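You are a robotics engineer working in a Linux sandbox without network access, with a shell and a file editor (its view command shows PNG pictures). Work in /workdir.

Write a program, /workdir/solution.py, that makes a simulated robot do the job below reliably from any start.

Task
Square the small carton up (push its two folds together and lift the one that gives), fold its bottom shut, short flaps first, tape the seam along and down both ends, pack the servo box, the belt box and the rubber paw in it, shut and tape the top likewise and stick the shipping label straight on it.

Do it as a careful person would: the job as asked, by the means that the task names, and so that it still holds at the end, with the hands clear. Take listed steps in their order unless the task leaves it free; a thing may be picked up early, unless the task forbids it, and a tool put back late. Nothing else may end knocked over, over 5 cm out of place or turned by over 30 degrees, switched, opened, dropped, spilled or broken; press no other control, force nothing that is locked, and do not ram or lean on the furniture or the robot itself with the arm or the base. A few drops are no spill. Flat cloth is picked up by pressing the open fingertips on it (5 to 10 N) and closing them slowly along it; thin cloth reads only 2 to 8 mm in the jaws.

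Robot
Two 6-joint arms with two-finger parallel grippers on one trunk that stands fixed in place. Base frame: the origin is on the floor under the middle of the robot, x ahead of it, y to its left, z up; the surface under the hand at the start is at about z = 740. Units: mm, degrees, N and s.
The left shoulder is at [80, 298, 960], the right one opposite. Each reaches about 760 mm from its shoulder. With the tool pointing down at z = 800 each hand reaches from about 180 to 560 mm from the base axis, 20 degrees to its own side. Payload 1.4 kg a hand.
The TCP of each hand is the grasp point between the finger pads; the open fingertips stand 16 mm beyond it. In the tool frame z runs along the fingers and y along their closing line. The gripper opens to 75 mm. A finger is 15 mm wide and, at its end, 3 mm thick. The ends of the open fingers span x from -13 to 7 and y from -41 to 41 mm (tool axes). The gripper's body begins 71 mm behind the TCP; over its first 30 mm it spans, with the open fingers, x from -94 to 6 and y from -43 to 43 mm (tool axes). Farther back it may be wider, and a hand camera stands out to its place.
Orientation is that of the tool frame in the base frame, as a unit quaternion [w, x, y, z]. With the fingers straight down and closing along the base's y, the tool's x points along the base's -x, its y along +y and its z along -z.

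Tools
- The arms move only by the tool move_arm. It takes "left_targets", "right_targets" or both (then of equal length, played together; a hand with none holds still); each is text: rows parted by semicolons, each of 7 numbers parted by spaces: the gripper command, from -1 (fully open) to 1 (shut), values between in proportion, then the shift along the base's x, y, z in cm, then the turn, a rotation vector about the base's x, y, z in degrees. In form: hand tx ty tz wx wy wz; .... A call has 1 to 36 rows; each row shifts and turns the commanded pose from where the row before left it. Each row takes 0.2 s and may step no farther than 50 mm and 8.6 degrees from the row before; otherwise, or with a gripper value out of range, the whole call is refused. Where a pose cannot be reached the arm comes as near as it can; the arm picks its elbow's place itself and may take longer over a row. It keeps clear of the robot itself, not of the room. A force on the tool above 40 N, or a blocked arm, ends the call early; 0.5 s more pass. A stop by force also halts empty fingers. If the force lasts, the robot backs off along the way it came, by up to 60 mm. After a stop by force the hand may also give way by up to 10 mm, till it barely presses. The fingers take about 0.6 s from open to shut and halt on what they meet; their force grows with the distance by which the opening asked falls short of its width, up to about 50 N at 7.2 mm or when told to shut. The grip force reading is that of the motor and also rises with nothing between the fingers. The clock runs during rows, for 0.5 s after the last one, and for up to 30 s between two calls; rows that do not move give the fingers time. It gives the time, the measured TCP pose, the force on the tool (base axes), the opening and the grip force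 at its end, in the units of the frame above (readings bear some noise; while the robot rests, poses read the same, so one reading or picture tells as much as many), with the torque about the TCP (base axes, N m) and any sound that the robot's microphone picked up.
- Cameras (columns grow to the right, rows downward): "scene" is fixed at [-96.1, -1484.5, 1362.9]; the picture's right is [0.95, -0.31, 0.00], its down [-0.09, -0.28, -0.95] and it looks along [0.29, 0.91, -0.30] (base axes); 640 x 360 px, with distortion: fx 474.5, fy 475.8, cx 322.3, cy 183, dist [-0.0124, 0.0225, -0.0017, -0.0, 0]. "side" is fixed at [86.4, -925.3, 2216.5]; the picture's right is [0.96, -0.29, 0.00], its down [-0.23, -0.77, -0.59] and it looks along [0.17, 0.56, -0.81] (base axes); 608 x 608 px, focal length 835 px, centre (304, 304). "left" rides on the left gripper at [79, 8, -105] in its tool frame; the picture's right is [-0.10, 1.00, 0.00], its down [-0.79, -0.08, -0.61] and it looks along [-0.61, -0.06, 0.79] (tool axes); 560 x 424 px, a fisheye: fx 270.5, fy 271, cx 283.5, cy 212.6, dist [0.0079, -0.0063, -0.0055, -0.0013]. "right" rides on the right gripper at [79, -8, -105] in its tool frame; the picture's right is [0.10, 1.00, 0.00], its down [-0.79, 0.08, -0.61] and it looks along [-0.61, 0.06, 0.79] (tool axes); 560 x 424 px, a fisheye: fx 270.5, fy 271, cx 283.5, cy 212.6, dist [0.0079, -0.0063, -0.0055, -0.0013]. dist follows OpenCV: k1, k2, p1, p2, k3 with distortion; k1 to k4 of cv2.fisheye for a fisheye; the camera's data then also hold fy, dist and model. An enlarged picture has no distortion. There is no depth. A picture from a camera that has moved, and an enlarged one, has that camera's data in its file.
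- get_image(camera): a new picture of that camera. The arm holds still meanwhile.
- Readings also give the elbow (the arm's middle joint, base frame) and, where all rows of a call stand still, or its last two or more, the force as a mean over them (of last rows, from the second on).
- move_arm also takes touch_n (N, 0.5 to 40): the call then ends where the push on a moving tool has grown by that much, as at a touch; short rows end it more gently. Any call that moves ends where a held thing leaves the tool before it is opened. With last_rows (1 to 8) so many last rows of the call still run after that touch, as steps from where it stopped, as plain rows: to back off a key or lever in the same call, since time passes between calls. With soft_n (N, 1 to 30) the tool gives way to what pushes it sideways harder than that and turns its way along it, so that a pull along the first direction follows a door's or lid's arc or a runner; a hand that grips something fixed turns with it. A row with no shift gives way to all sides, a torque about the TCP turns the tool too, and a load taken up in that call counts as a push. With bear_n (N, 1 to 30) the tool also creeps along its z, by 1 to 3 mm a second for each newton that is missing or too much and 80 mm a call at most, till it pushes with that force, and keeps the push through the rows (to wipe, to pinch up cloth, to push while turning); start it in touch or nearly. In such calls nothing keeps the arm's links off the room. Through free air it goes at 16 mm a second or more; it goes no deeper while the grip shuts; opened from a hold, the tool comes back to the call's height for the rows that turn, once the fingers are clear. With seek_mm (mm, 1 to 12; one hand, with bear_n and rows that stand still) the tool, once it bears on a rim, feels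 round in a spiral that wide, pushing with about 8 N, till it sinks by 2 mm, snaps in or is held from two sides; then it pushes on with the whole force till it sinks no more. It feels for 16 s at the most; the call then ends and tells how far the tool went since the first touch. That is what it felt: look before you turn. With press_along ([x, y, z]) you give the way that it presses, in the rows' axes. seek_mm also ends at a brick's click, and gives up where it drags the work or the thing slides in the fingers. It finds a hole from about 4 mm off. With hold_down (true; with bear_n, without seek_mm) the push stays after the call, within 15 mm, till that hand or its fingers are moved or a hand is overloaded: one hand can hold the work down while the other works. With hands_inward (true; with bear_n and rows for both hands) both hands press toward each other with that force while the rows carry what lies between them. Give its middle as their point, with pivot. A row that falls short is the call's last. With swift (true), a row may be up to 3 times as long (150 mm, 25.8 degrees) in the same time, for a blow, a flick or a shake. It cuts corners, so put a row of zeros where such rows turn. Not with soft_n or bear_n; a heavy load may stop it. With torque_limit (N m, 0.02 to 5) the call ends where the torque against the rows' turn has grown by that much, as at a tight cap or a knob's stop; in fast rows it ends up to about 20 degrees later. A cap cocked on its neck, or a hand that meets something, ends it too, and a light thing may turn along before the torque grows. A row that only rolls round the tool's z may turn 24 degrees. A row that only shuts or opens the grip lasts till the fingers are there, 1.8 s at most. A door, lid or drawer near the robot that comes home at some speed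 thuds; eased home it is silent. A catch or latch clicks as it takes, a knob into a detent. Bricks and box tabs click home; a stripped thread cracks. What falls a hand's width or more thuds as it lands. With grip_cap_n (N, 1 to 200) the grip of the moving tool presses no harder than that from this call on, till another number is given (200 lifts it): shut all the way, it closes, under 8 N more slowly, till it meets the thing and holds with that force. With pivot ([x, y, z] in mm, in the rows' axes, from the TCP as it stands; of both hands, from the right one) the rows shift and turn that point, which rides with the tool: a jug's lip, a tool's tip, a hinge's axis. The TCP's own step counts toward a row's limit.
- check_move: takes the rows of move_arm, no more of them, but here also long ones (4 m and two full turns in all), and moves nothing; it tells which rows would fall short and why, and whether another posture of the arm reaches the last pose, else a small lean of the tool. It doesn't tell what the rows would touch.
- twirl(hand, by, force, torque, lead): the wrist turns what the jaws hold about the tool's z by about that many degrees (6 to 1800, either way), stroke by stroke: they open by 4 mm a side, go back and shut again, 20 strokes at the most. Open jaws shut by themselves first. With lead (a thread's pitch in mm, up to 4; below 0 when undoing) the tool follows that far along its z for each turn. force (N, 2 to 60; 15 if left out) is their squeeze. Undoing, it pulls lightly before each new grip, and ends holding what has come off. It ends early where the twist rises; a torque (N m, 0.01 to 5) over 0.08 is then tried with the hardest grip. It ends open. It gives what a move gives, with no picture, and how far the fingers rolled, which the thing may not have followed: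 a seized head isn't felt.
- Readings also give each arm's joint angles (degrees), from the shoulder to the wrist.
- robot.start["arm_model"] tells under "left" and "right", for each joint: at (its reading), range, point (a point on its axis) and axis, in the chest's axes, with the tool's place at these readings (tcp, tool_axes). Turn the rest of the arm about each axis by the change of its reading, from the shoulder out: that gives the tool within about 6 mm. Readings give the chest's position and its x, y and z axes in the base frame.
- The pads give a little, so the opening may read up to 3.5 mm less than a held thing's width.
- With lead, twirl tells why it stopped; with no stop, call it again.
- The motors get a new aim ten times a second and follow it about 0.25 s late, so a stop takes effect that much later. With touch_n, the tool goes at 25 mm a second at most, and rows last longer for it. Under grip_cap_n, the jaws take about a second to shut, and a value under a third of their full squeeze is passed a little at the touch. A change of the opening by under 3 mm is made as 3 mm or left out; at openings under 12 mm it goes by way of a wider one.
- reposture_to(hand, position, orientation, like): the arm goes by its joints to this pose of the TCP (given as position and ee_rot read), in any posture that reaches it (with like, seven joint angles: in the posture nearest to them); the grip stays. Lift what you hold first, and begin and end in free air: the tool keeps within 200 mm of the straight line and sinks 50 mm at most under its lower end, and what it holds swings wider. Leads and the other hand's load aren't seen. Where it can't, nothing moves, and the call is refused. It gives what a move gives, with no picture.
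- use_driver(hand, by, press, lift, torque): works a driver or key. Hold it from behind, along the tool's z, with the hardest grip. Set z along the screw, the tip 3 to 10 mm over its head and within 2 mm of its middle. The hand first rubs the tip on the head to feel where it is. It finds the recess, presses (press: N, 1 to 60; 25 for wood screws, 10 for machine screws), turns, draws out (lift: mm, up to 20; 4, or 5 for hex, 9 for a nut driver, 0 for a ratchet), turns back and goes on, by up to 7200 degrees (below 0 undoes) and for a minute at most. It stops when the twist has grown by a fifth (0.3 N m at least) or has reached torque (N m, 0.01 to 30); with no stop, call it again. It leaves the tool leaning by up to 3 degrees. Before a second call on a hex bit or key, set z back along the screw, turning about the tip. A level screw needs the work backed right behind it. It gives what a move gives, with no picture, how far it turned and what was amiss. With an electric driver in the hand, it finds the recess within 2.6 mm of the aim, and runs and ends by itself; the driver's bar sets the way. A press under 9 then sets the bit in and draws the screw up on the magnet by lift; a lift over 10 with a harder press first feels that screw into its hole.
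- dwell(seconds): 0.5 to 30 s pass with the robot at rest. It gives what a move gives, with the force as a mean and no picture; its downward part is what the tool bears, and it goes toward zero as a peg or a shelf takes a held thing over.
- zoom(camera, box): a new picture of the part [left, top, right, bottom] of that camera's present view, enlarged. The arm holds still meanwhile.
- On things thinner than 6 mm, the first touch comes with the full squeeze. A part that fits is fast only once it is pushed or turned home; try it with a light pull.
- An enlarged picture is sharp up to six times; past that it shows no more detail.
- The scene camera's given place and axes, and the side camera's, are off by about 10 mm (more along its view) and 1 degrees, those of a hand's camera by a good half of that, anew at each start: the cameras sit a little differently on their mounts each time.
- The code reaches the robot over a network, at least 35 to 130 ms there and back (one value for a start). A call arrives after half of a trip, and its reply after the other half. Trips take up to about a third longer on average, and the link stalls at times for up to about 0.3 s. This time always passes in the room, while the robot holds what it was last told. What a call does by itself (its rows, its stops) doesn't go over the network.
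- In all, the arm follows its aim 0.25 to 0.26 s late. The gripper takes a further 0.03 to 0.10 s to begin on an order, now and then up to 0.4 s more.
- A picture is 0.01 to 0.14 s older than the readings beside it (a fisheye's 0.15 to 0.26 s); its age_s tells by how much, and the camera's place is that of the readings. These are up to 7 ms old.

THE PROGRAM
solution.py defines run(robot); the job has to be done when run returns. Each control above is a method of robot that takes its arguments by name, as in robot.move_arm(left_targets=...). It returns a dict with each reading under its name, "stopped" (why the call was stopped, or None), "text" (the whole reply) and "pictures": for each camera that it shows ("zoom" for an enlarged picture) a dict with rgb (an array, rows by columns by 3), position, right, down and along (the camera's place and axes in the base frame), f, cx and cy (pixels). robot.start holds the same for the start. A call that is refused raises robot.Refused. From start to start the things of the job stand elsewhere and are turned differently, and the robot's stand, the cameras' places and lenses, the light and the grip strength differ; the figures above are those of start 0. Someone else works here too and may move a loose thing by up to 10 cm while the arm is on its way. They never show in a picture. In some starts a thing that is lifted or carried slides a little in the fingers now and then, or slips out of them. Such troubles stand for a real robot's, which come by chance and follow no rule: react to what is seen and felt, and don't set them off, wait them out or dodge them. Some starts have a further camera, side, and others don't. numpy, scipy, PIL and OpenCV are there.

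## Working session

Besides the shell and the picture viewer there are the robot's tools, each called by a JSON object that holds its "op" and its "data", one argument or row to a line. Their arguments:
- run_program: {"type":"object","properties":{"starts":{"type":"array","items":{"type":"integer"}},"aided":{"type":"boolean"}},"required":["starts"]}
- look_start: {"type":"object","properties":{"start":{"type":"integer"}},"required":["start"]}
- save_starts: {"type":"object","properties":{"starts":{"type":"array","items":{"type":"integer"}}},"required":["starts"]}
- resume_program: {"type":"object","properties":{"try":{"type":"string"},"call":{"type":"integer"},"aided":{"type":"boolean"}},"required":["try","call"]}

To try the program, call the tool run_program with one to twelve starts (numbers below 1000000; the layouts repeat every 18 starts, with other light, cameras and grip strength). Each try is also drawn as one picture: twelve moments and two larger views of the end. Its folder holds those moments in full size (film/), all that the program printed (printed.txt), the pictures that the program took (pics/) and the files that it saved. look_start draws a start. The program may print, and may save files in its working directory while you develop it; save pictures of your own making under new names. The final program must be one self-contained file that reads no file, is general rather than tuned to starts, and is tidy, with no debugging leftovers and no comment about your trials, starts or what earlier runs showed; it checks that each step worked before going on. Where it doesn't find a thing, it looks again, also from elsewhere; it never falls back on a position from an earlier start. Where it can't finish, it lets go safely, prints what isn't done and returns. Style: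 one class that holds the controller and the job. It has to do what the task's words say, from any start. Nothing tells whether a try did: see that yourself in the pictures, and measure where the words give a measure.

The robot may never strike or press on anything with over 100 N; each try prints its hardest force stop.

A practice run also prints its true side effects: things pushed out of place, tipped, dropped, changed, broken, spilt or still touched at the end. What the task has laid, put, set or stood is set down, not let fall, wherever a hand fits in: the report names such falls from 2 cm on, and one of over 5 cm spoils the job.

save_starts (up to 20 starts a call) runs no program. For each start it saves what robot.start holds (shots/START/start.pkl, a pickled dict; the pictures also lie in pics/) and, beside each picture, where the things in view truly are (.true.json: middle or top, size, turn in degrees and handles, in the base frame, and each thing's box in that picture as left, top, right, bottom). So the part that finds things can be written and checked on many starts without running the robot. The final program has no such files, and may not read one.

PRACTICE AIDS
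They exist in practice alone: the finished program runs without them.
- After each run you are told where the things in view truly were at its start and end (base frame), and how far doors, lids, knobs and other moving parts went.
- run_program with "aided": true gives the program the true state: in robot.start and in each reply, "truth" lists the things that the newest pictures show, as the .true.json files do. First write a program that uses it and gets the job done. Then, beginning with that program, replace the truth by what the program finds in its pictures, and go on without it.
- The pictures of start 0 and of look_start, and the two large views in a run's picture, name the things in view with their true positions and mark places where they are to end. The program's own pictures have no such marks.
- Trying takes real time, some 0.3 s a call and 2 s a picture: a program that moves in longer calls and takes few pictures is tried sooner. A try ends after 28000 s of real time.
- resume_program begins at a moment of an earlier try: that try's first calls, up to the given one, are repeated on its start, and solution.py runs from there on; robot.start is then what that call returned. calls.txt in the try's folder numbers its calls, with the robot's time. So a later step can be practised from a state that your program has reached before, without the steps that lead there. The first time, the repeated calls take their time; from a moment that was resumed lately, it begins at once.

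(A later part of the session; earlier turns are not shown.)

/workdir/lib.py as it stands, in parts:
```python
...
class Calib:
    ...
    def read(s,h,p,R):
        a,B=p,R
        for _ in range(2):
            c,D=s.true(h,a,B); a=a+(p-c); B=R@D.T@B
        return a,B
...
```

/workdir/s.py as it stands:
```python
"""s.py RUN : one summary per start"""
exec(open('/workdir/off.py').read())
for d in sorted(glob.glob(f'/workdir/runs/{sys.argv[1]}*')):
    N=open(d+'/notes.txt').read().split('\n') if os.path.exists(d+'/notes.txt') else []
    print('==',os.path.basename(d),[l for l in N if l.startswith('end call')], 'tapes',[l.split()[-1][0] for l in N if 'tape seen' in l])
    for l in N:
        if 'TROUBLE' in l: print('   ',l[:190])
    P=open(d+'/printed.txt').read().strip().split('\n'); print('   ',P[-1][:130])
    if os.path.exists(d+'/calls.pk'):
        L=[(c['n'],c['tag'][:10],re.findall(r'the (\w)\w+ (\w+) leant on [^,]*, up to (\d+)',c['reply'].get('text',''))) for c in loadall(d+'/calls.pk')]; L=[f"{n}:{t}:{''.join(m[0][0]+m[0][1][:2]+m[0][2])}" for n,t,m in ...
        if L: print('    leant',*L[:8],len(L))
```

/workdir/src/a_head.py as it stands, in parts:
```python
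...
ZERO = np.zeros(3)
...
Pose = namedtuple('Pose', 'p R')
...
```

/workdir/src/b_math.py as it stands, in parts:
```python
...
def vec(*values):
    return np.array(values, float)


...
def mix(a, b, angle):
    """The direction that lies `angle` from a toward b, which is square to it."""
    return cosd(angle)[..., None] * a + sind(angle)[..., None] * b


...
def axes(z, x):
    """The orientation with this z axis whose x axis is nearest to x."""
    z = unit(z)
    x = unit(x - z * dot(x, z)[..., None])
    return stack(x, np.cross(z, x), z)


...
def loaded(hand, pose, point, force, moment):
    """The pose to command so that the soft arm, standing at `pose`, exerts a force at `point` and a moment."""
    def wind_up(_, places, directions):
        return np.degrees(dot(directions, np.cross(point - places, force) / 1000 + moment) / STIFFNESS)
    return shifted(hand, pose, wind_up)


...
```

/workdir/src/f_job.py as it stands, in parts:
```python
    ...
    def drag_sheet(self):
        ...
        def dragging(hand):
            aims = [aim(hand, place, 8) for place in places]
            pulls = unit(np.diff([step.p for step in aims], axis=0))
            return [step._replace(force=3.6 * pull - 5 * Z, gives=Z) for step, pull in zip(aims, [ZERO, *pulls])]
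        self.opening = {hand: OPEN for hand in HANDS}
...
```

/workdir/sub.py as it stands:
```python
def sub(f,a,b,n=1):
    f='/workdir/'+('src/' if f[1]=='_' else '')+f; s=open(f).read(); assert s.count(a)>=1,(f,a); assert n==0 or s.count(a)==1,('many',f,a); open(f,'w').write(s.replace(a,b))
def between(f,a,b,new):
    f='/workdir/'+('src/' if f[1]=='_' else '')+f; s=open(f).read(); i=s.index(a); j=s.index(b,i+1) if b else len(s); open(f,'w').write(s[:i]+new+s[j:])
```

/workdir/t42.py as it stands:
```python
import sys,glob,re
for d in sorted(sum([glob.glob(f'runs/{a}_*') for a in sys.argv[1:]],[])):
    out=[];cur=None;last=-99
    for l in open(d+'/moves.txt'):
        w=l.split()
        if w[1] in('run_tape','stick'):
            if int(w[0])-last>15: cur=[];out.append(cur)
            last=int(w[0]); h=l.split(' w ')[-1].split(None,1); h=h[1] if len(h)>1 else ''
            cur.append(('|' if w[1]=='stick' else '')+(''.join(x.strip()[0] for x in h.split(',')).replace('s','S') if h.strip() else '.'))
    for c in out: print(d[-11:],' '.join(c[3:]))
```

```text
truly, at the start (base frame, mm): servo box middle [397.0, 209.0, 764.0], turned 69.0 degrees; small carton inside top [439.0, -53.0, 818.0], turned -98.0 degrees; belt box middle [343.0, 290.0, 761.0], turned 64.0 degrees; rubber paw middle [437.0, 305.0, 764.0], turned -114.0 degrees; shipping label middle [577.0, 179.0, 815.0], turned -95.0 degrees; small carton front bottom flap middle [396.0, -47.0, 742.0], turned to 0.0 degrees (shut 90.0, open 0.0); small carton left bottom flap middle [404.0, -13.0, 748.0], turned to 0.0 degrees (shut 90.0, open 0.0); order board middle [383.0, 272.0, 744.0], turned 66.0 degrees; small carton back bottom flap middle [375.0, -195.0, 751.0], turned to 0.0 degrees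 (shut 90.0, open 0.0); small carton right bottom flap middle [374.0, -231.0, 744.0], turned to -0.0 degrees (shut 90.0, open 0.0); small carton left wall middle [486.0, -24.0, 748.0], turned to 2.0 degrees (shut 90.0, open 0.0); small carton back wall middle [461.0, -207.0, 751.0], turned to 178.0 degrees (shut 90.0, open 0.0); small carton right wall middle [456.0, -242.0, 744.0], turned to 2.0 degrees (shut 90.0, open 0.0); small carton left top flap middle [567.0, -35.0, 748.0], turned to 0.0 degrees (shut 90.0, open 0.0); small carton front top flap middle [567.0, -70.0, 742.0], turned to 0.0 degrees (shut 90.0, open 0.0); label feeder middle [603.0, 176.0, 777.0], turned -95.0 degrees
truly, at the end (base frame, mm): small carton middle [483.0, -20.0, 790.0], turned -46.0 degrees; servo box middle [412.0, -91.0, 759.0], turned -44.0 degrees; small carton inside top [428.0, -73.0, 748.0], turned -46.0 degrees; belt box middle [455.0, -51.0, 760.0], turned 135.0 degrees; rubber paw middle [418.0, -86.0, 792.0], turned 114.0 degrees; shipping label middle [410.0, -97.0, 840.0], turned -135.0 degrees; small carton front top flap middle [455.0, -46.0, 838.0], turned to 90.4 degrees (shut 90.0, open 0.0); small carton left top flap middle [379.0, -21.0, 828.0], turned to 99.0 degrees (shut 90.0, open 0.0); small carton back top flap middle [405.0, -105.0, 838.0], turned to 90.3 degrees (shut 90.0, open 0.0); small carton right top flap middle [481.0, -130.0, 830.0], turned to 97.0 degrees (shut 90.0, open 0.0); small carton left wall middle [352.0, 4.0, 790.0], turned to 87.4 degrees (shut 90.0, open 0.0); small carton back wall middle [377.0, -132.0, 790.0], turned to 92.6 degrees (shut 90.0, open 0.0); red tape gun middle [437.0, -454.0, 769.0], turned -7.0 degrees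; small carton left bottom flap middle [380.0, -22.0, 745.0], turned to 89.7 degrees (shut 90.0, open 0.0); small carton front bottom flap middle [455.0, -46.0, 742.0], turned to 90.0 degrees (shut 90.0, open 0.0); small carton right wall middle [508.0, -156.0, 790.0], turned to 87.4 degrees (shut 90.0, open 0.0)
truly, parts that move: small carton front bottom flap turns from 90 (shut) to 0 (open) degrees: 0 at the start, -19.8 to 90.6 on the way, 90 at the end; small carton left bottom flap turns from 90 (shut) to 0 (open) degrees: 0 at the start, 0 to 169.3 on the way, 89.7 at the end; small carton back bottom flap turns from 90 (shut) to 0 (open) degrees: 0 at the start, -13.9 to 90.4 on the way, 90 at the end; small carton right bottom flap turns from 90 (shut) to 0 (open) degrees: -0 at the start, -2.3 to 170.1 on the way, 89.7 at the end; small carton left wall turns from 90 (shut) to 0 (open) degrees: 2 at the start, 2 to 135 on the way, 87.4 at the end; small carton back wall turns from 90 (shut) to 0 (open) degrees: 178 at the start, 45 to 178 on the way, 92.6 at the end; small carton right wall turns from 90 (shut) to 0 (open) degrees: 2 at the start, 2 to 135 on the way, 87.4 at the end; small carton left top flap turns from 90 (shut) to 0 (open) degrees: 0 at the start, 0 to 169.3 on the way, 99 at the end
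The carton is packed, taped and labelled.

start 115: the program ran to its end; ended at 1851 s after 820 calls; force stops 0; side effects: none; picture: runs/089_start115/film.png
truly, at the start (base frame, mm): servo box middle [396.0, 315.0, 764.0], turned -91.0 degrees; small carton inside top [447.0, -36.0, 818.0], turned -83.0 degrees; belt box middle [475.0, 258.0, 761.0], turned -96.0 degrees; rubber paw middle [391.0, 212.0, 764.0], turned 86.0 degrees; shipping label middle [657.0, 262.0, 815.0], turned -120.0 degrees; order board middle [431.0, 261.0, 744.0], turned -94.0 degrees; small carton left bottom flap middle [403.0, -7.0, 748.0], turned to 0.0 degrees (shut 90.0, open 0.0); small carton front bottom flap middle [404.0, -42.0, 742.0], turned to 0.0 degrees (shut 90.0, open 0.0); small carton back bottom flap middle [423.0, -191.0, 751.0], turned to 0.0 degrees (shut 90.0, open 0.0); small carton left wall middle [485.0, 4.0, 748.0], turned to 2.0 degrees (shut 90.0, open 0.0); small carton right bottom flap middle [431.0, -225.0, 744.0], turned to -0.0 degrees (shut 90.0, open 0.0); small carton back wall middle [508.0, -180.0, 751.0], turned to 178.0 degrees (shut 90.0, open 0.0); small carton right wall middle [513.0, -215.0, 744.0], turned to 2.0 degrees (shut 90.0, open 0.0); small carton left top flap middle [566.0, 14.0, 748.0], turned to 0.0 degrees (shut 90.0, open 0.0); small carton front top flap middle [575.0, -20.0, 742.0], turned to 0.0 degrees (shut 90.0, open 0.0); label feeder middle [679.0, 249.0, 777.0], turned -120.0 degrees
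truly, at the end (base frame, mm): small carton middle [491.0, -21.0, 790.0], turned -47.0 degrees; small carton inside top [435.0, -73.0, 748.0], turned -47.0 degrees; belt box middle [462.0, -53.0, 760.0], turned -47.0 degrees; rubber paw middle [416.0, -87.0, 793.0], turned 143.0 degrees; shipping label middle [416.0, -94.0, 840.0], turned -137.0 degrees; small carton left top flap middle [388.0, -20.0, 828.0], turned to 99.0 degrees (shut 90.0, open 0.0); small carton front top flap middle [463.0, -47.0, 838.0], turned to 90.5 degrees (shut 90.0, open 0.0); small carton back top flap middle [411.0, -104.0, 838.0], turned to 90.2 degrees (shut 90.0, open 0.0); small carton left wall middle [361.0, 7.0, 790.0], turned to 87.4 degrees (shut 90.0, open 0.0); small carton right top flap middle [486.0, -131.0, 829.0], turned to 97.8 degrees (shut 90.0, open 0.0); small carton back wall middle [383.0, -130.0, 790.0], turned to 92.6 degrees (shut 90.0, open 0.0); red tape gun middle [520.0, -406.0, 769.0], turned -22.0 degrees; small carton left bottom flap middle [388.0, -20.0, 745.0], turned to 89.7 degrees (shut 90.0, open 0.0); small carton front bottom flap middle [463.0, -47.0, 742.0], turned to 90.0 degrees (shut 90.0, open 0.0); small carton right wall middle [513.0, -158.0, 790.0], turned to 87.4 degrees (shut 90.0, open 0.0); small carton back bottom flap middle [411.0, -104.0, 742.0], turned to 90.0 degrees (shut 90.0, open 0.0)
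truly, parts that move: small carton left bottom flap turns from 90 (shut) to 0 (open) degrees: 0 at the start, 0 to 169.5 on the way, 89.7 at the end; small carton front bottom flap turns from 90 (shut) to 0 (open) degrees: 0 at the start, -20.2 to 90.6 on the way, 90 at the end; small carton back bottom flap turns from 90 (shut) to 0 (open) degrees: 0 at the start, -14.2 to 90.6 on the way, 90 at the end; small carton left wall turns from 90 (shut) to 0 (open) degrees: 2 at the start, 2 to 135 on the way, 87.4 at the end; small carton right bottom flap turns from 90 (shut) to 0 (open) degrees: -0 at the start, -2.4 to 171 on the way, 89.7 at the end; small carton back wall turns from 90 (shut) to 0 (open) degrees: 178 at the start, 45 to 178 on the way, 92.6 at the end; small carton right wall turns from 90 (shut) to 0 (open) degrees: 2 at the start, 2 to 135 on the way, 87.4 at the end; small carton left top flap turns from 90 (shut) to 0 (open) degrees: 0 at the start, 0 to 169.1 on the way, 99 at the end
The carton is packed, taped and labelled.
```

```bash
cd /workdir; python3 s.py 089 | cut -c1-260; for d in runs/089_*; do echo -n "$(basename $d) "; awk '/== 3 /{f=1} /== 4 /{f=0} f&&/ carton 0/{for(i=1;i<=NF;i++){if($i=="fit")a=$(i+4); if($i=="true")b=$(i+4)}; printf "%s/%s ",a,b}' $d/notes.txt | cut -c1-80; echo; done | grep -v '^$'; grep -h "^==" runs/089_start106/notes.txt | cut -c1-90; grep -B5 -A3 TROUBLE runs/089_start112/notes.txt | cut -c1-330;  grep -B3 -A3 TROUBLE runs/089_start102/notes.txt | cut -c1-200
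```

```text
== 089_start102 ['end call 932 t 2251.7 cpu 548'] tapes ['T', 'T']
    555   TROUBLE a move ended early: the left hand has lost what it held ['travel', 'follow', 'run_rows']
    The carton is packed, taped and labelled.
== 089_start106 ['end call 1034 t 2243.1 cpu 354'] tapes ['T', 'T']
    The carton is packed, taped and labelled.
== 089_start107 ['end call 819 t 1811.6 cpu 286'] tapes ['T', 'T']
    The carton is packed, taped and labelled.
== 089_start108 ['end call 821 t 1792.4 cpu 274'] tapes ['T', 'T']
    The carton is packed, taped and labelled.
== 089_start109 ['end call 859 t 1946.8 cpu 279'] tapes ['T', 'T']
    The carton is packed, taped and labelled.
== 089_start110 ['end call 867 t 1977.5 cpu 352'] tapes ['T', 'T']
    The carton is packed, taped and labelled.
== 089_start112 ['end call 913 t 1967.0 cpu 304'] tapes ['T', 'T']
    60   TROUBLE a move ended early: right hand out of reach, approached as far as the arm can: row 1 (row 1: the arm can't take that pose from this posture; short by  ['lay_gun', 'grip', 'run_r
    The carton is packed, taped and labelled.
== 089_start113 ['end call 903 t 1950.7 cpu 296'] tapes ['F', 'T', 'T']
    The carton is packed, taped and labelled.
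== 089_start114 ['end call 833 t 1908.3 cpu 318'] tapes ['T', 'T']
    The carton is packed, taped and labelled.
== 089_start115 ['end call 820 t 1846.0 cpu 304'] tapes ['T', 'T']
    The carton is packed, taped and labelled.
089_start102 35/2 2/2 28/28 85/90 
089_start106 35/2 2/2 2/2 2/2 2/2 2/2 2/2 29/30 89/89 
089_start107 26/28 89/89 
089_start108 26/28 89/89 
089_start109 27/29 89/90 
089_start110 29/31 89/89 
089_start112 28/30 89/89 
089_start113 28/29 89/89 
089_start114 28/30 89/89 
089_start115 27/29 89/89 
== 0 survey the table call 0 t 0.0 cpu 1
== 1 lay the tape gun ready call 48 t 145.2 cpu 59
== 2 lay the flat carton out call 65 t 180.5 cpu 65
== 3 square the carton up call 136 t 344.3 cpu 91
== 4 stand it on its top call 263 t 611.2 cpu 127
== 5 turn the carton to shut its bottom call 294 t 681.9 cpu 142
== 6 fold the short flaps of the bottom call 307 t 714.8 cpu 150
== 7 fold the long flaps of the bottom call 384 t 880.6 cpu 166
== 8 tape the bottom call 442 t 1002.0 cpu 182
== 9 tip the carton over call 529 t 1176.0 cpu 198
== 10 stand it on its bottom call 568 t 1253.8 cpu 202
== 11 turn it for packing call 583 t 1282.8 cpu 212
== 12 pack the servo box, the belt box and the rubber paw call 600 t 1314.0 cpu 223
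== 13 turn the carton to shut its top call 699 t 1542.5 cpu 287
== 14 fold the short flaps of the top call 716 t 1579.7 cpu 294
== 15 fold the long flaps of the top call 788 t 1732.5 cpu 312
== 16 tape the top call 848 t 1848.2 cpu 326
== 17 stick the label on call 952 t 2066.3 cpu 342
== 18 put the tape gun back call 1018 t 2210.8 cpu 348
42   gun True 527 -382 8 0 ([544.0, -358.0, 769.0], 11.0, 0)
46   carton 0.29 guess 504 -55 -95 2 0 0 0 0 fit 503 -56 -95 2 0 0 0 0 true 505 -33 -93 2 0 -0 0 0 z 742 2.0s
48 s0 wall 2 b 0 0 0 0 t 0 0 0 0 [509.0, 43.0, 742.0] -93.0 0
== 1 lay the tape gun ready call 48 t 143.8 cpu 43
50   gun True 524 -383 8 0 ([544.0, -358.0, 769.0], 11.0, 0)
60   TROUBLE a move ended early: right hand out of reach, approached as far as the arm can: row 1 (row 1: the arm can't take that pose from this posture; short by  ['lay_gun', 'grip', 'run_rows']
65   gun True 433 -549 36 0 ([456.0, -530.0, 769.0], 38.0, 0)
66 s1 wall 2 b 0 0 0 0 t 0 0 0 0 [509.0, 43.0, 742.0] -93.0 0
== 2 lay the flat carton out call 66 t 178.6 cpu 49
542   carton 0.26 guess 382 -56 -133 93 -4 -0 1 -1 fit 379 -54 -132 92 -4 1 1 -2 true 391 -59 -133 93 -0 -0 1 0 z 790 9.3s
545   spot belt box True 491 274 748 84.0 (90, 40, 26) ([503.0, 267.0, 761.0], -97.0, 0)
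549   spot belt box True 494 276 748 84.0 (90, 40, 26) ([503.0, 267.0, 761.0], -97.0, 0)
555   TROUBLE a move ended early: the left hand has lost what it held ['travel', 'follow', 'run_rows']
559   spot belt box False False ([428.0, 133.0, 753.0], -26.0, 0)
561   spot belt box False False ([428.0, 133.0, 753.0], -26.0, 0)
563   spot belt box False False ([428.0, 133.0, 753.0], -26.0, 0)
```

```bash
cd /workdir && sed -n '/== 2 /,/== 4 /p' runs/089_start106/notes.txt | cut -c1-150; head -3 runs/089_start106/notes.txt; awk '$1>=136 && $1<=200' runs/089_start106/moves.txt | cut -c1-170
```

```text
== 2 lay the flat carton out call 65 t 180.5 cpu 65
79   carton 0.33 guess 425 -125 -82 2 0 0 0 0 fit 443 -123 -83 2 0 0 0 0 true 434 -49 -89 2 0 0 0 0 z 742 3.8s
93   carton 0.33 guess 425 -125 -82 2 0 0 0 0 fit 439 -127 -82 2 0 0 0 0 true 434 -49 -89 2 0 0 0 0 z 742 3.5s
107   carton 0.33 guess 425 -125 -82 2 0 0 0 0 fit 439 -126 -82 2 0 0 0 0 true 455 -130 -83 2 0 0 0 0 z 742 4.5s
121   carton 0.32 guess 425 -125 -82 2 0 0 0 0 fit 440 -126 -82 2 0 0 0 0 true 455 -130 -83 2 0 0 0 0 z 742 2.9s
135   carton 0.32 guess 425 -125 -82 2 0 0 0 0 fit 440 -126 -82 2 0 0 0 0 true 455 -130 -83 2 0 0 0 0 z 742 3.1s
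136 s2 wall 2 b 0 0 0 0 t 0 0 0 0 [446.0, -55.0, 742.0] -83.0 0
== 3 square the carton up call 136 t 344.3 cpu 91
153   carton 0.15 guess 438 -113 -82 35 0 0 0 0 fit 438 -113 -82 35 0 0 0 0 true 458 -107 -87 2 -0 0 1 0 z 742 0.6s
159   carton 0.31 guess 440 -126 -82 2 0 0 0 0 fit 440 -103 -86 2 0 0 0 0 true 458 -107 -87 2 -0 0 1 0 z 742 4.1s
174   carton 0.32 guess 425 -125 -82 2 0 0 0 0 fit 446 -125 -84 2 0 0 0 0 true 463 -129 -85 2 -0 0 1 0 z 742 3.7s
189   carton 0.32 guess 425 -125 -82 2 0 0 0 0 fit 439 -127 -83 2 0 0 0 0 true 463 -129 -85 2 -0 0 1 0 z 742 1.8s
205   carton 0.31 guess 425 -125 -82 2 0 0 0 0 fit 440 -127 -83 2 0 0 0 0 true 463 -129 -85 2 -0 0 1 0 z 742 3.0s
221   carton 0.33 guess 425 -125 -82 2 0 0 0 0 fit 441 -125 -82 2 0 0 0 0 true 463 -129 -85 2 -0 0 1 0 z 742 4.4s
237   carton 0.33 guess 425 -125 -82 2 0 0 0 0 fit 442 -124 -81 2 0 0 0 0 true 458 -127 -82 2 -0 0 1 0 z 742 2.6s
254   carton 0.29 guess 440 -111 -81 35 0 0 0 0 fit 454 -112 -80 29 -0 -1 3 2 true 465 -112 -82 30 -0 0 0 0 z 742 0.4s
262   carton 0.33 guess 431 -53 -81 88 0 0 0 0 fit 440 -42 -81 89 -1 0 -2 0 true 457 -47 -82 89 -0 0 -0 0 z 742 5.2s
263 s3 wall 89 b 0 0 0 0 t 0 0 0 0 [457.0, -46.0, 742.0] -82.0 0
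== 4 stand it on its top call 263 t 611.2 cpu 127
== 0 survey the table call 0 t 0.0 cpu 1
bench [405. -80.] gun [ 399.6 -387.3    2.5    0. ] carton 418 -46 -88
42   gun True 397 -388 4 0 ([410.0, -386.0, 769.0], 3.0, 0)
139 open_sheet | l at 294 -80 752 miss -3 3 -2 lag -2 3 -1 0 0 0 F -0 0 0 w 0.0 | r at 445 -333 751 miss -2 4 -5 lag -2 3 -4 0 0 0 F 1 -0 0 w 74.9 
140 open_sheet | l at 292 -75 748 miss -1 -1 2 lag -3 2 0 0 0 0 F 0 -1 0 w 0.0 | r at 443 -331 747 miss -1 2 -1 lag -2 5 -5 0 0 0 F 0 -1 2 w 74.9 
141 open_sheet | l at 292 -76 748 miss -0 -1 2 lag -3 1 2 0 0 0 F -0 -1 0 w 0.0 | r at 443 -329 745 miss -0 -0 1 lag -2 4 -4 0 0 0 F -0 -0 0 w 74.9 
142 open_sheet | l at 291 -75 747 miss -0 -1 3 lag -3 -0 4 0 0 0 F -0 1 0 w 0.0 | r at 442 -329 745 miss 0 -0 1 lag -2 4 -3 0 0 0 F -2 0 0 w 74.9 
143 open_sheet | l at 293 -75 748 miss 2 -1 -1 lag -3 -1 3 0 0 0 F -0 2 0 w 0.0 
144 open_sheet | l at 297 -76 749 miss 2 0 -2 lag -3 -1 1 0 0 0 F -1 2 1 w 0.0 
145 open_sheet | l at 301 -73 749 miss 2 -2 -2 lag -3 -2 -0 0 0 0 F -1 3 1 w 0.0 
146 open_sheet | l at 305 -74 747 miss 2 -1 0 lag -3 -3 0 0 0 0 F -1 2 1 w 0.0 
147 open_sheet | l at 307 -75 746 miss 3 1 1 lag -3 -2 1 0 0 0 F -2 2 1 w 0.0 
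148 open_sheet | l at 311 -75 746 miss 3 1 1 lag -3 -2 1 0 0 0 F -1 4 2 w 0.0 
149 open_sheet | l at 315 -74 747 miss 3 1 -0 lag -3 -1 1 0 0 0 F -1 2 1 w 0.0 
150 open_sheet | l at 312 -74 743 miss 5 1 -0 lag -3 -1 1 0 0 0 F -4 2 11 w 0.0 
151 open_sheet | r at 441 -307 743 miss -0 -4 -2 lag -2 4 -3 0 0 0 F 2 -3 2 w 74.9 
152 open_sheet | r at 429 -272 813 miss 6 -8 7 lag -2 4 -3 0 0 0 F 1 -1 -1 w 74.9 
154 open_sheet | r at 441 -306 747 miss -1 -5 -5 lag -2 4 -3 0 0 0 F -2 1 1 w 74.9 
155 open_sheet | l at 280 -77 838 miss 2 -1 12 lag -3 -1 1 0 0 0 F 0 -0 -2 w 0.0 | r at 433 -298 839 miss 6 -5 11 lag -2 4 -3 0 0 0 F 2 -1 -1 w 74.9 
162 drag_sheet | l at 447 -6 768 miss -3 3 -2 lag -2 2 -2 0 0 0 F 0 -2 1 w 74.9 | r at 438 -203 770 miss -3 0 -4 lag -2 0 -3 -0 0 -0 F 2 -0 -0 w 74.9 
163 drag_sheet | l at 445 -4 766 miss -1 1 0 lag -3 3 -2 0 1 0 F 0 -1 1 w 74.9 | r at 435 -202 765 miss 1 -0 1 lag -1 -0 -2 -0 0 0 F -2 -2 -0 w 74.9 
165 drag_sheet | l at 437 -24 754 miss -16 -1 -6 lag -15 2 -2 0 1 0 F -4 5 6 w 74.9 | r at 443 -227 756 miss -14 2 -8 lag -11 1 -2 -0 0 0 F -4 -1 8 w 74.5 
166 drag_sheet | l at 436 -25 754 miss -15 0 -6 lag -25 2 -2 0 1 0 F 2 0 7 w 74.9 | r at 443 -225 756 miss -14 -0 -8 lag -23 1 -2 -0 0 0 F -1 -0 8 w 74.5 
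167 drag_sheet | l at 434 -26 754 miss -13 1 -6 lag -25 3 -2 0 1 0 F 4 0 6 w 74.9 | r at 441 -225 757 miss -12 -0 -9 lag -25 1 -2 -0 0 0 F 4 -0 3 w 74.5 
168 drag_sheet | l at 433 -27 754 miss -12 2 -6 lag -25 4 -2 0 1 0 F 0 2 6 w 74.9 | r at 438 -226 757 miss -9 1 -9 lag -25 2 -2 -0 0 0 F 5 -1 1 w 74.9 
169 drag_sheet | l at 433 -27 754 miss -12 2 -6 lag -25 5 -2 0 1 0 F 2 -0 4 w 74.9 | r at 438 -225 757 miss -9 1 -9 lag -25 2 -2 -0 0 0 F 3 -0 2 w 74.5 
170 withdraw | l at 435 -24 828 miss -2 -3 16 lag 0 0 0 0 0 0 F -1 -0 -2 w 74.9 | r at 436 -226 841 miss 1 0 6 lag 0 0 0 0 0 0 F -1 -1 -3 w 74.9 
177 drag_sheet | l at 453 -27 769 miss -5 2 -3 lag -4 2 -3 1 0 0 F -1 2 1 w 74.9 | r at 447 -223 770 miss -3 -2 -4 lag -2 -2 -3 -0 0 -0 F -0 -0 1 w 74.5 
178 drag_sheet | l at 448 -25 764 miss 0 0 2 lag -4 2 -1 1 -0 0 F 1 -1 0 w 74.9 | r at 445 -224 767 miss 0 -1 -1 lag -2 -2 -4 -0 1 -0 F 0 -0 1 w 74.5 
180 drag_sheet | l at 435 -23 754 miss -12 -2 -6 lag -12 1 -1 1 -0 0 F -4 3 8 w 74.9 | r at 433 -227 756 miss -7 2 -8 lag -7 -1 -4 -0 1 -0 F -6 -2 11 w 74.1 
181 drag_sheet | l at 433 -25 754 miss -10 0 -6 lag -20 1 -1 1 -0 0 F 1 -0 8 w 74.5 | r at 433 -226 756 miss -7 1 -8 lag -12 -0 -4 -0 1 -0 F -2 -2 10 w 74.1 
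182 drag_sheet | l at 432 -26 754 miss -9 1 -6 lag -25 2 -1 1 -0 0 F 1 0 8 w 74.5 | r at 433 -225 756 miss -6 0 -8 lag -17 0 -4 -0 1 -0 F -1 -2 10 w 74.1 
183 drag_sheet | l at 431 -26 754 miss -8 1 -6 lag -25 2 -1 1 -0 0 F 2 -0 6 w 74.9 | r at 433 -225 756 miss -6 0 -8 lag -22 0 -4 -0 1 -0 F 0 -3 8 w 74.1 
184 drag_sheet | l at 431 -26 754 miss -8 1 -6 lag -25 3 -1 1 -0 0 F 2 -0 6 w 74.9 | r at 432 -225 757 miss -6 -0 -9 lag -25 0 -4 -0 1 -0 F 0 -3 6 w 74.1 
185 withdraw | l at 433 -24 828 miss -2 -2 16 lag 0 0 0 0 0 0 F 0 -0 -2 w 74.9 | r at 429 -226 841 miss 3 1 6 lag 0 0 0 0 0 0 F -0 0 -1 w 74.5 
192 drag_sheet | l at 444 -28 766 miss -5 2 0 lag -4 1 0 0 0 0 F 0 0 1 w 74.9 | r at 438 -223 772 miss 0 -4 -6 lag 0 -3 -5 -0 0 -0 F 0 -1 2 w 74.9 
193 drag_sheet | l at 442 -27 764 miss -3 0 2 lag -6 1 1 1 0 0 F -0 0 1 w 74.9 | r at 437 -225 764 miss 1 -2 2 lag 1 -4 -4 -0 0 -0 F -1 -0 1 w 74.9 
194 drag_sheet | l at 438 -25 761 miss 2 -1 5 lag -5 0 5 0 -0 0 F 2 -1 -0 w 74.9 | r at 439 -227 765 miss -0 1 1 lag 1 -4 -3 -0 0 0 F 1 1 1 w 74.9 
195 drag_sheet | l at 436 -24 761 miss 3 -3 5 lag -3 -2 10 -0 -0 0 F -1 2 0 w 74.9 | r at 438 -227 765 miss -0 1 1 lag 1 -3 -2 -0 0 0 F -1 0 2 w 74.9 
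196 drag_sheet | l at 436 -21 755 miss -12 -4 -7 lag -11 -5 10 -0 -0 0 F -2 2 4 w 74.9 | r at 437 -227 756 miss -12 2 -8 lag -7 -2 -2 -0 0 0 F -5 -1 7 w 74.9 
197 drag_sheet | l at 434 -24 755 miss -10 -1 -7 lag -19 -6 10 -0 -0 0 F 0 2 6 w 74.9 | r at 437 -226 756 miss -12 1 -8 lag -17 -1 -2 -0 0 0 F -0 -1 7 w 74.9 
198 drag_sheet | l at 433 -24 755 miss -8 -1 -7 lag -25 -6 10 -0 -0 0 F 3 -0 3 w 74.9 | r at 436 -225 757 miss -11 -0 -9 lag -25 -1 -2 -0 0 0 F 0 -2 3 w 74.9 
199 drag_sheet | l at 432 -25 755 miss -7 -0 -7 lag -25 -7 10 -0 -0 0 F 2 -1 5 w 74.9 | r at 434 -224 758 miss -9 -1 -10 lag -25 -2 -2 -0 0 0 F 4 -1 0 w 74.9 
200 drag_sheet | l at 432 -25 756 miss -7 -0 -8 lag -25 -7 10 -0 -0 0 F 4 -1 3 w 74.9 | r at 434 -225 757 miss -8 -0 -9 lag -25 -2 -2 -0 0 0 F 3 -0 2 w 74.9 
```

```bash
cd /workdir && sed -n '/== 3 /,/== 4 /p' runs/089_start102/notes.txt | cut -c1-150; sed -n '/555   TROUBLE/,/== 13/p' runs/089_start102/notes.txt | cut -c1-150; sed -n 38,60p src/f_job.py
```

```text
== 3 square the carton up call 79 t 220.0 cpu 74
95   carton 0.15 guess 458 -99 -78 35 0 0 0 0 fit 458 -99 -78 35 0 0 0 0 true 472 -96 -84 2 0 0 0 0 z 742 0.8s
101   carton 0.23 guess 461 -112 -78 2 0 0 0 0 fit 461 -87 -84 2 0 0 0 0 true 472 -96 -84 2 0 0 0 0 z 742 10.6s
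117   carton 0.25 guess 459 -74 -84 35 0 0 0 0 fit 467 -78 -83 28 -3 0 -0 0 true 475 -82 -83 28 0 0 -0 0 z 742 0.5s
125   carton 0.20 guess 452 -15 -84 88 0 0 0 0 fit 457 -1 -81 85 -2 -3 -5 5 true 468 -14 -82 90 0 0 -0 0 z 742 19.3s
126 s3 wall 90 b 0 0 0 0 t 0 0 0 0 [468.0, -13.0, 742.0] -82.0 0
== 4 stand it on its top call 126 t 330.6 cpu 108
555   TROUBLE a move ended early: the left hand has lost what it held ['travel', 'follow', 'run_rows']
559   spot belt box False False ([428.0, 133.0, 753.0], -26.0, 0)
561   spot belt box False False ([428.0, 133.0, 753.0], -26.0, 0)
563   spot belt box False False ([428.0, 133.0, 753.0], -26.0, 0)
565   spot belt box False False ([428.0, 133.0, 753.0], -26.0, 0)
567   spot belt box True 416 145 748 -24.0 (90, 40, 26) ([428.0, 133.0, 753.0], -26.0, 0)
571   spot belt box True 415 145 748 -27.0 (90, 40, 26) ([428.0, 133.0, 753.0], -26.0, 0)
589   spot belt box True 412 -77 748 45.0 (90, 40, 26) ([420.0, -84.0, 762.0], 45.0, 2)
593   carton 0.25 guess 379 -54 -132 92 -4 1 1 -2 fit 378 -53 -132 91 -4 1 2 -2 true 391 -59 -133 93 -0 -0 1 0 z 790 16.5s
596   spot rubber paw True 408 228 748 -42.0 (44, 44, 33) ([419.0, 222.0, 764.0], 85.0, 0)
601   spot rubber paw True 410 229 748 57.0 (44, 44, 33) ([419.0, 222.0, 764.0], 85.0, 0)
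617   spot rubber paw True 364 -42 776 0.0 (44, 44, 33) ([372.0, -49.0, 792.0], -124.0, 0)
621   carton 0.23 guess 378 -53 -132 91 -4 1 2 -2 fit 378 -54 -132 91 -4 1 1 -2 true 391 -59 -133 93 -0 -0 1 0 z 790 18.7s
622 s12 wall 87 b 90 92 90 90 t 0 0 0 1 [449.0, -109.0, 790.0] -133.0 90
== 13 turn the carton to shut its top call 622 t 1538.5 cpu 435
        self.dock = places[np.argmin(4 * shortfall + norm(places - (385, -50)))]

    def sheet_room(self, places):
        """How much room the flat carton has at rows of x, y and yaw, before it meets a thing or tips off the table."""
        return np.minimum(on_map(self.free_room, spread_over(places, SHEET_RIM)).min(-1), on_map(self.edge_room, places) - 105)

    def sheet_cost(self, places):
        """How badly rows of x, y and yaw suit the flat carton for being squared up."""
        ledge, fold, tube = np.moveaxis(spread_over(places, vec([-70, -122, 0], [-185, -60, 0], [-75, 0, 0])), -2, 0)
        return norm(tube[..., :2] - self.bench - (0, 30)) + 3 * np.abs(places[..., 2] + 78) \
            + 6 * np.maximum(22 - self.sheet_room(places), 0) + 6 * np.maximum(20 - on_map(self.edge_room, ledge), 0) \
            + 2 * np.maximum(70 - on_map(self.free_room, fold), 0) + 2 * np.maximum(295 - ledge[..., 0], 0)

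    def sheet_way(self):
        """Rows of x, y and yaw along which the flat carton can slide to where it is squared up."""
        places = grid(self.bench[0] + np.arange(-20, 70, 5), self.bench[1] + np.arange(-110, 20, 5), np.arange(-90, -69, 2))
        start, goal = vec(*self.carton[:3]), places[self.sheet_cost(places).argmin()]
        shares = grid(np.linspace(0, 1, 5), np.arange(-80, 81, 10), np.arange(-80, 81, 10))
        vias = start + shares[:, :1] * (goal - start) + stack(shares[:, 1], shares[:, 2], 0)
        gone = np.linspace(0, 1, 13)[1:, None]
        ways = np.concatenate([start + gone * (vias - start)[:, None], vias[:, None] + gone * (goal - vias)[:, None]], 1)
        length = norm((vias - start) * (1, 1, 3)) + norm((goal - vias) * (1, 1, 3))
        return ways[np.argmin(length + 3 * np.maximum(18 - self.sheet_room(ways), 0).sum(-1) + norm(shares[:, 1:]) / 10)]
```

```bash
cd /workdir && python3 - <<'E'
import glob,re,numpy as np
for d in sorted(glob.glob('runs/08[3-9]_*')):
    L=open(d+'/notes.txt').read().split('\n'); prev=None; out=[]; on=False
    for l in L:
        if l.startswith('== 2'): on=True
        if l.startswith('== 3'): break
        m=re.match(r'\d+\s+carton 0\S+ guess (\S+) (\S+) (\S+) .* fit (\S+) (\S+) (\S+) ',l)
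        if m:
            g=np.array(list(map(float,m.groups()[:3]))); f=np.array(list(map(float,m.groups()[3:])))
            if on and prev is not None: out.append(f'want {(g-prev).astype(int)} miss {(f-g).astype(int)}')
            prev=f
    if out: print(d[5:],' | '.join(out))
E
```

```text
083_start54 want [12 22  6] miss [11 -1  1]
083_start55 want [-24   6  19] miss [14  5 -2] | want [-14  -5   2] miss [11  3  0]
083_start57 want [-48 -16  22] miss [18  5 -5] | want [-18  -5   5] miss [16  5 -4]
083_start60 want [-28  11  18] miss [11  1 -3]
083_start61 want [-42 -19   3] miss [13  1 -1]
083_start62 want [-42 -40  24] miss [12  6 -5]
083_start63 want [-34 -61  16] miss [13  0  3]
083_start64 want [33 -3 28] miss [7 3 3] | want [-7 -3 -3] miss [12  1  2] | want [-12  -1  -2] miss [14  1  2] | want [-14  -1  -2] miss [15 -4  1] | want [-15   4  -1] miss [14 -4  0]
083_start65 want [35 21 37] miss [ -9  -7 -10] | want [ 9  7 10] miss [-4 -5 -6]
083_start66 want [-48  28  12] miss [13  5  1]
083_start69 want [10 44 19] miss [  6 -15  -7] | want [-6 15  7] miss [ 7 -8 -3]
083_start71 want [-23 -68  29] miss [13  9 -1]
084_start72 want [13 27  6] miss [10 -4  0]
085_start73 want [-23   6  19] miss [20  2 -8] | want [-20  -2   8] miss [14  2 -3] | want [-14  -2   3] miss [11  3 -2]
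085_start74 want [ -35 -102   58] miss [ 4  5 -5] | want [43 22 46] miss [-6 -6 -4]
085_start76 want [-53 -59  17] miss [14  6  0] | want [-14  -6   0] miss [15  0 -1] | want [-15   0   1] miss [14 -1 -1] | want [-14   1   1] miss [14 -2 -1] | want [-14   2   1] miss [13 -2 -1]
085_start77 want [25 -7 23] miss [ 1 -5 -6]
085_start78 want [-29  11  18] miss [ 8 -1 -4]
085_start80 want [-44 -41  24] miss [11  5 -5]
085_start83 want [35 27 39] miss [ 1 -1 -8] | want [-1  1  8] miss [ 5 -1 -3]
085_start85 want [ 0 48  5] miss [10 -3  0]
085_start86 want [-78  20 -10] miss [16 -2  3]
085_start87 want [ 7 45 19] miss [ 8 -8 -6]
085_start88 want [  9 -88   6] miss [16  2 -1] | want [-16  -2   1] miss [15  2 -1] | want [-15  -2   1] miss [16 -2 -1] | want [-16   2   1] miss [16 -1 -1] | want [-16   1   1] miss [16 -1 -1]
085_start89 want [-19 -68  29] miss [12  6  0]
086_start100 want [39 -3 28] miss [8 3 3] | want [-8 -3 -3] miss [11  1  2] | want [-11  -1  -2] miss [14  0  1] | want [-14   0  -1] miss [13 -1  2] | want [-13   1  -2] miss [12 -1  1]
086_start74 want [ -34 -103   57] miss [ 6  7 -5] | want [41 20 46] miss [-5 -2 -8] | want [5 2 8] miss [ 3  0 -1]
086_start80 want [-42 -40  24] miss [12  5 -5] | want [-12  -5   5] miss [10  1 -3]
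086_start85 want [ 0 48  5] miss [12  0  1]
086_start86 want [-79  19 -11] miss [15 -2  4]
086_start93 want [-48 -16  22] miss [19  6 -7] | want [-19  -6   7] miss [17  4 -4]
086_start97 want [-42 -18   3] miss [14  3 -1]
086_start99 want [-35 -59  16] miss [15  0  2]
087_start101 want [35 27 38] miss [-6 -7 -8] | want [6 7 8] miss [ 3 -5 -1]
087_start102 want [-47  29  12] miss [14  3  1]
087_start103 want [ 0 45  6] miss [11 -8  1]
087_start69 want [ 8 46 19] miss [  4 -10  -5]
087_start85 want [ 0 46  5] miss [13 -1  1]
087_start86 want [-79  18 -11] miss [17 -3  3]
087_start87 want [ 8 45 19] miss [  7 -13  -7] | want [-7 13  7] miss [ 8 -6 -4]
087_start93 want [-47 -16  22] miss [15  6 -6] | want [-15  -6   6] miss [13  4 -4]
089_start102 want [-47  28  12] miss [16  3  0]
089_start106 want [  8 -79   6] miss [18  2 -1] | want [-18  -2   1] miss [14 -2  0] | want [-14   2   0] miss [14 -1  0] | want [-14   1   0] miss [15 -1  0] | want [-15   1   0] miss [15 -1  0]
089_start107 want [-19 -68  29] miss [12  5 -1]
089_start108 want [14 23  6] miss [10 -3  1]
089_start109 want [-25   7  19] miss [19  2 -8] | want [-19  -2   8] miss [10  2 -1]
089_start110 want [ -34 -102   58] miss [10 10 -6] | want [37 17 47] miss [ -8  -1 -15] | want [ 8  1 15] miss [ 0 -2 -8] | want [0 2 8] miss [ 1 -1 -8]
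089_start112 want [-53 -64  17] miss [15  2 -1] | want [-15  -2   1] miss [14 -3 -1] | want [-14   3   1] miss [15 -4  0] | want [-15   4   0] miss [16 -4  0] | want [-16   4   0] miss [14 -4  1]
089_start113 want [25 -6 23] miss [ 7 -4 -3]
089_start114 want [-29  10  18] miss [16  3 -4]
089_start115 want [-42 -18   3] miss [15  2 -2]
```

```bash
cd /workdir && cat > t50.py <<'E'
exec(open('off.py').read())
for h,y in (('left',-25),('right',-225)):
    P=Pose(vec(430,y,770),axes(mix(-Z,X,25),-X))
    for f in (X,Y,-Z):
        a=loaded(h,P,P.p,f,ZERO); b=loaded(h,P,P.p,0*f,ZERO); print(h,f,(a.p-b.p).round(1))
E
python3 t50.py; sed -n '/def command/,/def drive/p' src/d_arm.py;  sed -n '/def settle/,/def lower/p' src/d_arm.py
```

```text
left [1. 0. 0.] [ 6.1 -0.8  2.6]
left [0. 1. 0.] [-0.8  6.6 -2. ]
left [-0. -0. -1.] [-2.6  2.1 -3.9]
right [1. 0. 0.] [7.3 0.8 3.3]
right [0. 1. 0.] [0.7 4.5 0.7]
right [-0. -0. -1.] [-3.3 -0.6 -2.6]
    def command(self, hand, aim):
        """The pose to order for an aim, and whether it is turned as asked.

        Where the arm falls short, the tool leans outward, or else the joints stop at their ends.
        """
        def order(lean):
            R = spin(np.cross(aim.p - SHOULDER[hand], Z), lean) @ turned(self.lag[hand][3:]) @ aim.R
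            pose = Pose(aim.p + self.lag[hand][:3] - R @ aim.tip, R)
            return pose if inverse(hand, pose)[1] < -12 else self.as_read(hand, loaded(hand, pose, aim.p, aim.force, aim.moment))
        for lean in range(0, 41, 2):
            pose = order(lean)
            if inverse(hand, pose)[1] > 2:
                return pose, lean == 0
        q, margin = inverse(hand, order(0))
        if margin < -10:
            raise RuntimeError(f'the {hand} hand cannot reach {aim.p.round()}')
        return forward(hand, np.clip(q, *(JOINT_RANGE + (3, -3)).T))[0], False

    def play(self, paths, step=35, swing=7, rest=0, **options):
        """Move hands together through lists of commanded poses, in rows of at most `step` mm and `swing` degrees."""
        rows = []
        for leg in zip(*[zip([self.order[hand], *path], path) for hand, path in paths.items()]):
            moves = np.array([np.r_[end.p - start.p, rotvec(end.R @ start.R.T)] for start, end in leg])
            count = 1 + int(max(norm(moves[:, :3]).max() / step, norm(moves[:, 3:]).max() / swing))
            rows += [moves / count] * count
        rows += [np.zeros((len(paths), 6))] * rest
        self.heard = ''
        for first in range(0, len(rows), 36):
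            self.run_rows(list(paths), np.array(rows[first:first + 36]), options)

    def run_rows(self, hands, rows, options):
        """Make one call with rows of shifts and turns for each hand, and keep track of the commanded poses."""
        targets = {f'{hand}_targets': rows_text(self.opening[hand], rows[:, i]) for i, hand in enumerate(hands)}
        self.reading = self.robot.move_arm(**targets, **options)
        self.heard += str(self.reading.get('heard') or '')
        trouble = self.reading['stopped']
        short = re.search(r'(left|right) hand out of reach.*?row (\d+).*?by ([\d.]+) mm and ([\d.]+)', self.reading['text'])
        if short and not trouble:
            trouble, rows = short[0], rows[:int(short[2])]
            last = rows[-1, hands.index(short[1])]
            rows[-1] *= max(1 - (float(short[3]) + 5 * float(short[4])) / (norm(last[:3]) + 5 * norm(last[3:]) + 1e-6), 0)
        for row in rows:
            for hand, move in zip(hands, row):
                self.order[hand] = Pose(self.order[hand].p + move[:3], turned(move[3:]) @ self.order[hand].R)
        if self.reading['stopped']:
            self.order = {hand: self.read_pose(hand) for hand in HANDS}
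        for hand, (width, _) in list(self.held.items()):
            if self.width(hand) < width - 8 or f'({hand} hand): the held thing left' in str(trouble):
                self.carries(hand, ())
                trouble = f'the {hand} hand has lost what it held'
        if trouble:
            raise RuntimeError(f'a move ended early: {trouble}')

    def carries(self, hand, spheres, put_back=None):
        """Note the spheres that cover what a hand now holds, if anything, and how to lay it down."""
        self.load[hand] = spheres
        self.held.pop(hand, None)
        if put_back:
            self.held[hand] = self.width(hand), put_back

    def drive(self, step=12, swing=5, gain=0.5, turn_gain=0.0, **aims):
    def settle(self, within=2.0, step=15, turn_gain=0.0, **aims):
        """Drive to aims in free air, and again until the hands are there."""
        for _ in range(4):
            if max(map(norm, self.drive(step, gain=0.8, turn_gain=turn_gain, **aims).values())) < within:
                return

    def lower(self, hand, aims):
```

```bash
cd /workdir && python3 - <<'E'
from sub import *
sub('f_job.py','force=3.6 * pull - 5 * Z, gives=Z)','force=4.2 * pull - (1, 0, 5), gives=Z)')
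E
python3 t42.py 089 | cut -c1-200; sed -n '/== 8 /,/== 9 /p' runs/089_start113/notes.txt | cut -c1-170
```

```text
89_start102 |. |r . r . . . . r . rr r rr r r r r . . . . |. |r r r . . S . .
89_start102 |. |r r r . . . . r . rr r rr r r r . r . . . |. |r . r . . S . .
89_start106 |. |r . . r . . . r r . rr r r r r r . . . . |. |r . r . . S . .
89_start106 |. |r r . r . . . r r r r rr r r r r . . . . |. |r . r . . S . .
89_start107 |. |r . r . . . . r . r r rr r r r r . . . . |. |r r . r . S . .
89_start107 |. |r . r . . . . r . rr r r r r r r . . . . |. |r r r . . S . .
89_start108 |. |r . r . . . . r r r r rr r r r r . . . . |. |r r . . . S . .
89_start108 |. |r r r . . . . r . r rr r r r r r . . . . |. |r . r . . S . .
89_start109 |. |r . r . . . . r r r r rr r r r r . . . . |. |r r r . S . .
89_start109 |. |r . r . . . . r r r r r r r r r . . . . |. |r r r . . S . .
89_start110 |. |r . r . . . . r r r r rr r r r r . . . . |. |. |r r r . . S . .
89_start110 |. |r . r . . . . r r r r r r r r r . . . . |. |r r r . . S . .
89_start112 |. |r . r . . . . r r r r rr r r r r . . . . |. |r . r . S . .
89_start112 |. |r r r . . . r r . rr r rr r r r r . . . . |. |r . r . . S . .
89_start113 |. |r r . . . . . rr . r r . . S . . . . . . |. |. |r . r . . S . .
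89_start113 |. |r . r . r . . r r r r r r r rr . . . . . |. |. |r . r . S . .
89_start113 |. |r . r . . . . r . r r r r r r . . . . . |. |r . rSr . S . .
89_start114 |. |r . r . . . . r r r r rr r r r r . . . . |. |r r r . . S . .
89_start114 |. |r . r . . . . r r r r r r r r r . . . . |. |r . r . . S . .
89_start115 |. |r . r . . . . r r r r rr r r r r . . . . |. |r . r . . S . .
89_start115 |. |r . r . . . . r r r r r r r r r . . . . |. |r r r . . S . .
== 8 tape the bottom call 276 t 636.8 cpu 123
288   carton 0.31 guess 423 -73 -29 87 90 90 90 90 fit 418 -69 -30 88 87 90 93 92 true 432 -66 -28 87 99 100 90 90 z 864 4.9s
290   gun True 371 -581 29 0 ([398.0, -579.0, 769.0], 31.0, 0)
301   in hand [ 4.2 -0.   7.2] [0.  3.9 0. ] False
352   gun True 369 -580 28 0 ([399.0, -580.0, 769.0], 30.0, 0)
356   carton 0.31 guess 418 -69 -30 88 90 90 90 90 fit 424 -69 -26 88 90 90 90 90 true 436 -60 -24 87 99 99 90 90 z 864 3.8s
356   carton 0.32 guess 424 -69 -26 88 90 90 90 90 fit 424 -69 -26 88 88 91 90 90 true 436 -60 -24 87 99 99 90 90 z 864 5.4s
356   tape seen False False
368   carton 0.30 guess 424 -69 -26 88 90 90 90 90 fit 430 -62 -27 87 90 92 90 77 true 442 -56 -25 87 99 99 90 90 z 864 4.7s
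370   gun True 372 -582 29 0 ([399.0, -580.0, 769.0], 30.0, 0)
381   in hand [ 2.9 -0.   8.4] [0.  3.5 0. ] False
431   gun True 369 -579 27 0 ([397.0, -580.0, 769.0], 30.0, 0)
435   carton 0.37 guess 430 -62 -27 87 90 90 90 90 fit 438 -57 -22 87 90 90 90 90 true 449 -49 -21 87 99 99 90 90 z 864 1.5s
439   tape seen True True
440 s8 wall 87 b 99 99 90 90 t 1 0 1 1 [418.0, -119.0, 864.0] -21.0 90
== 9 tip the carton over call 440 t 983.1 cpu 162
```

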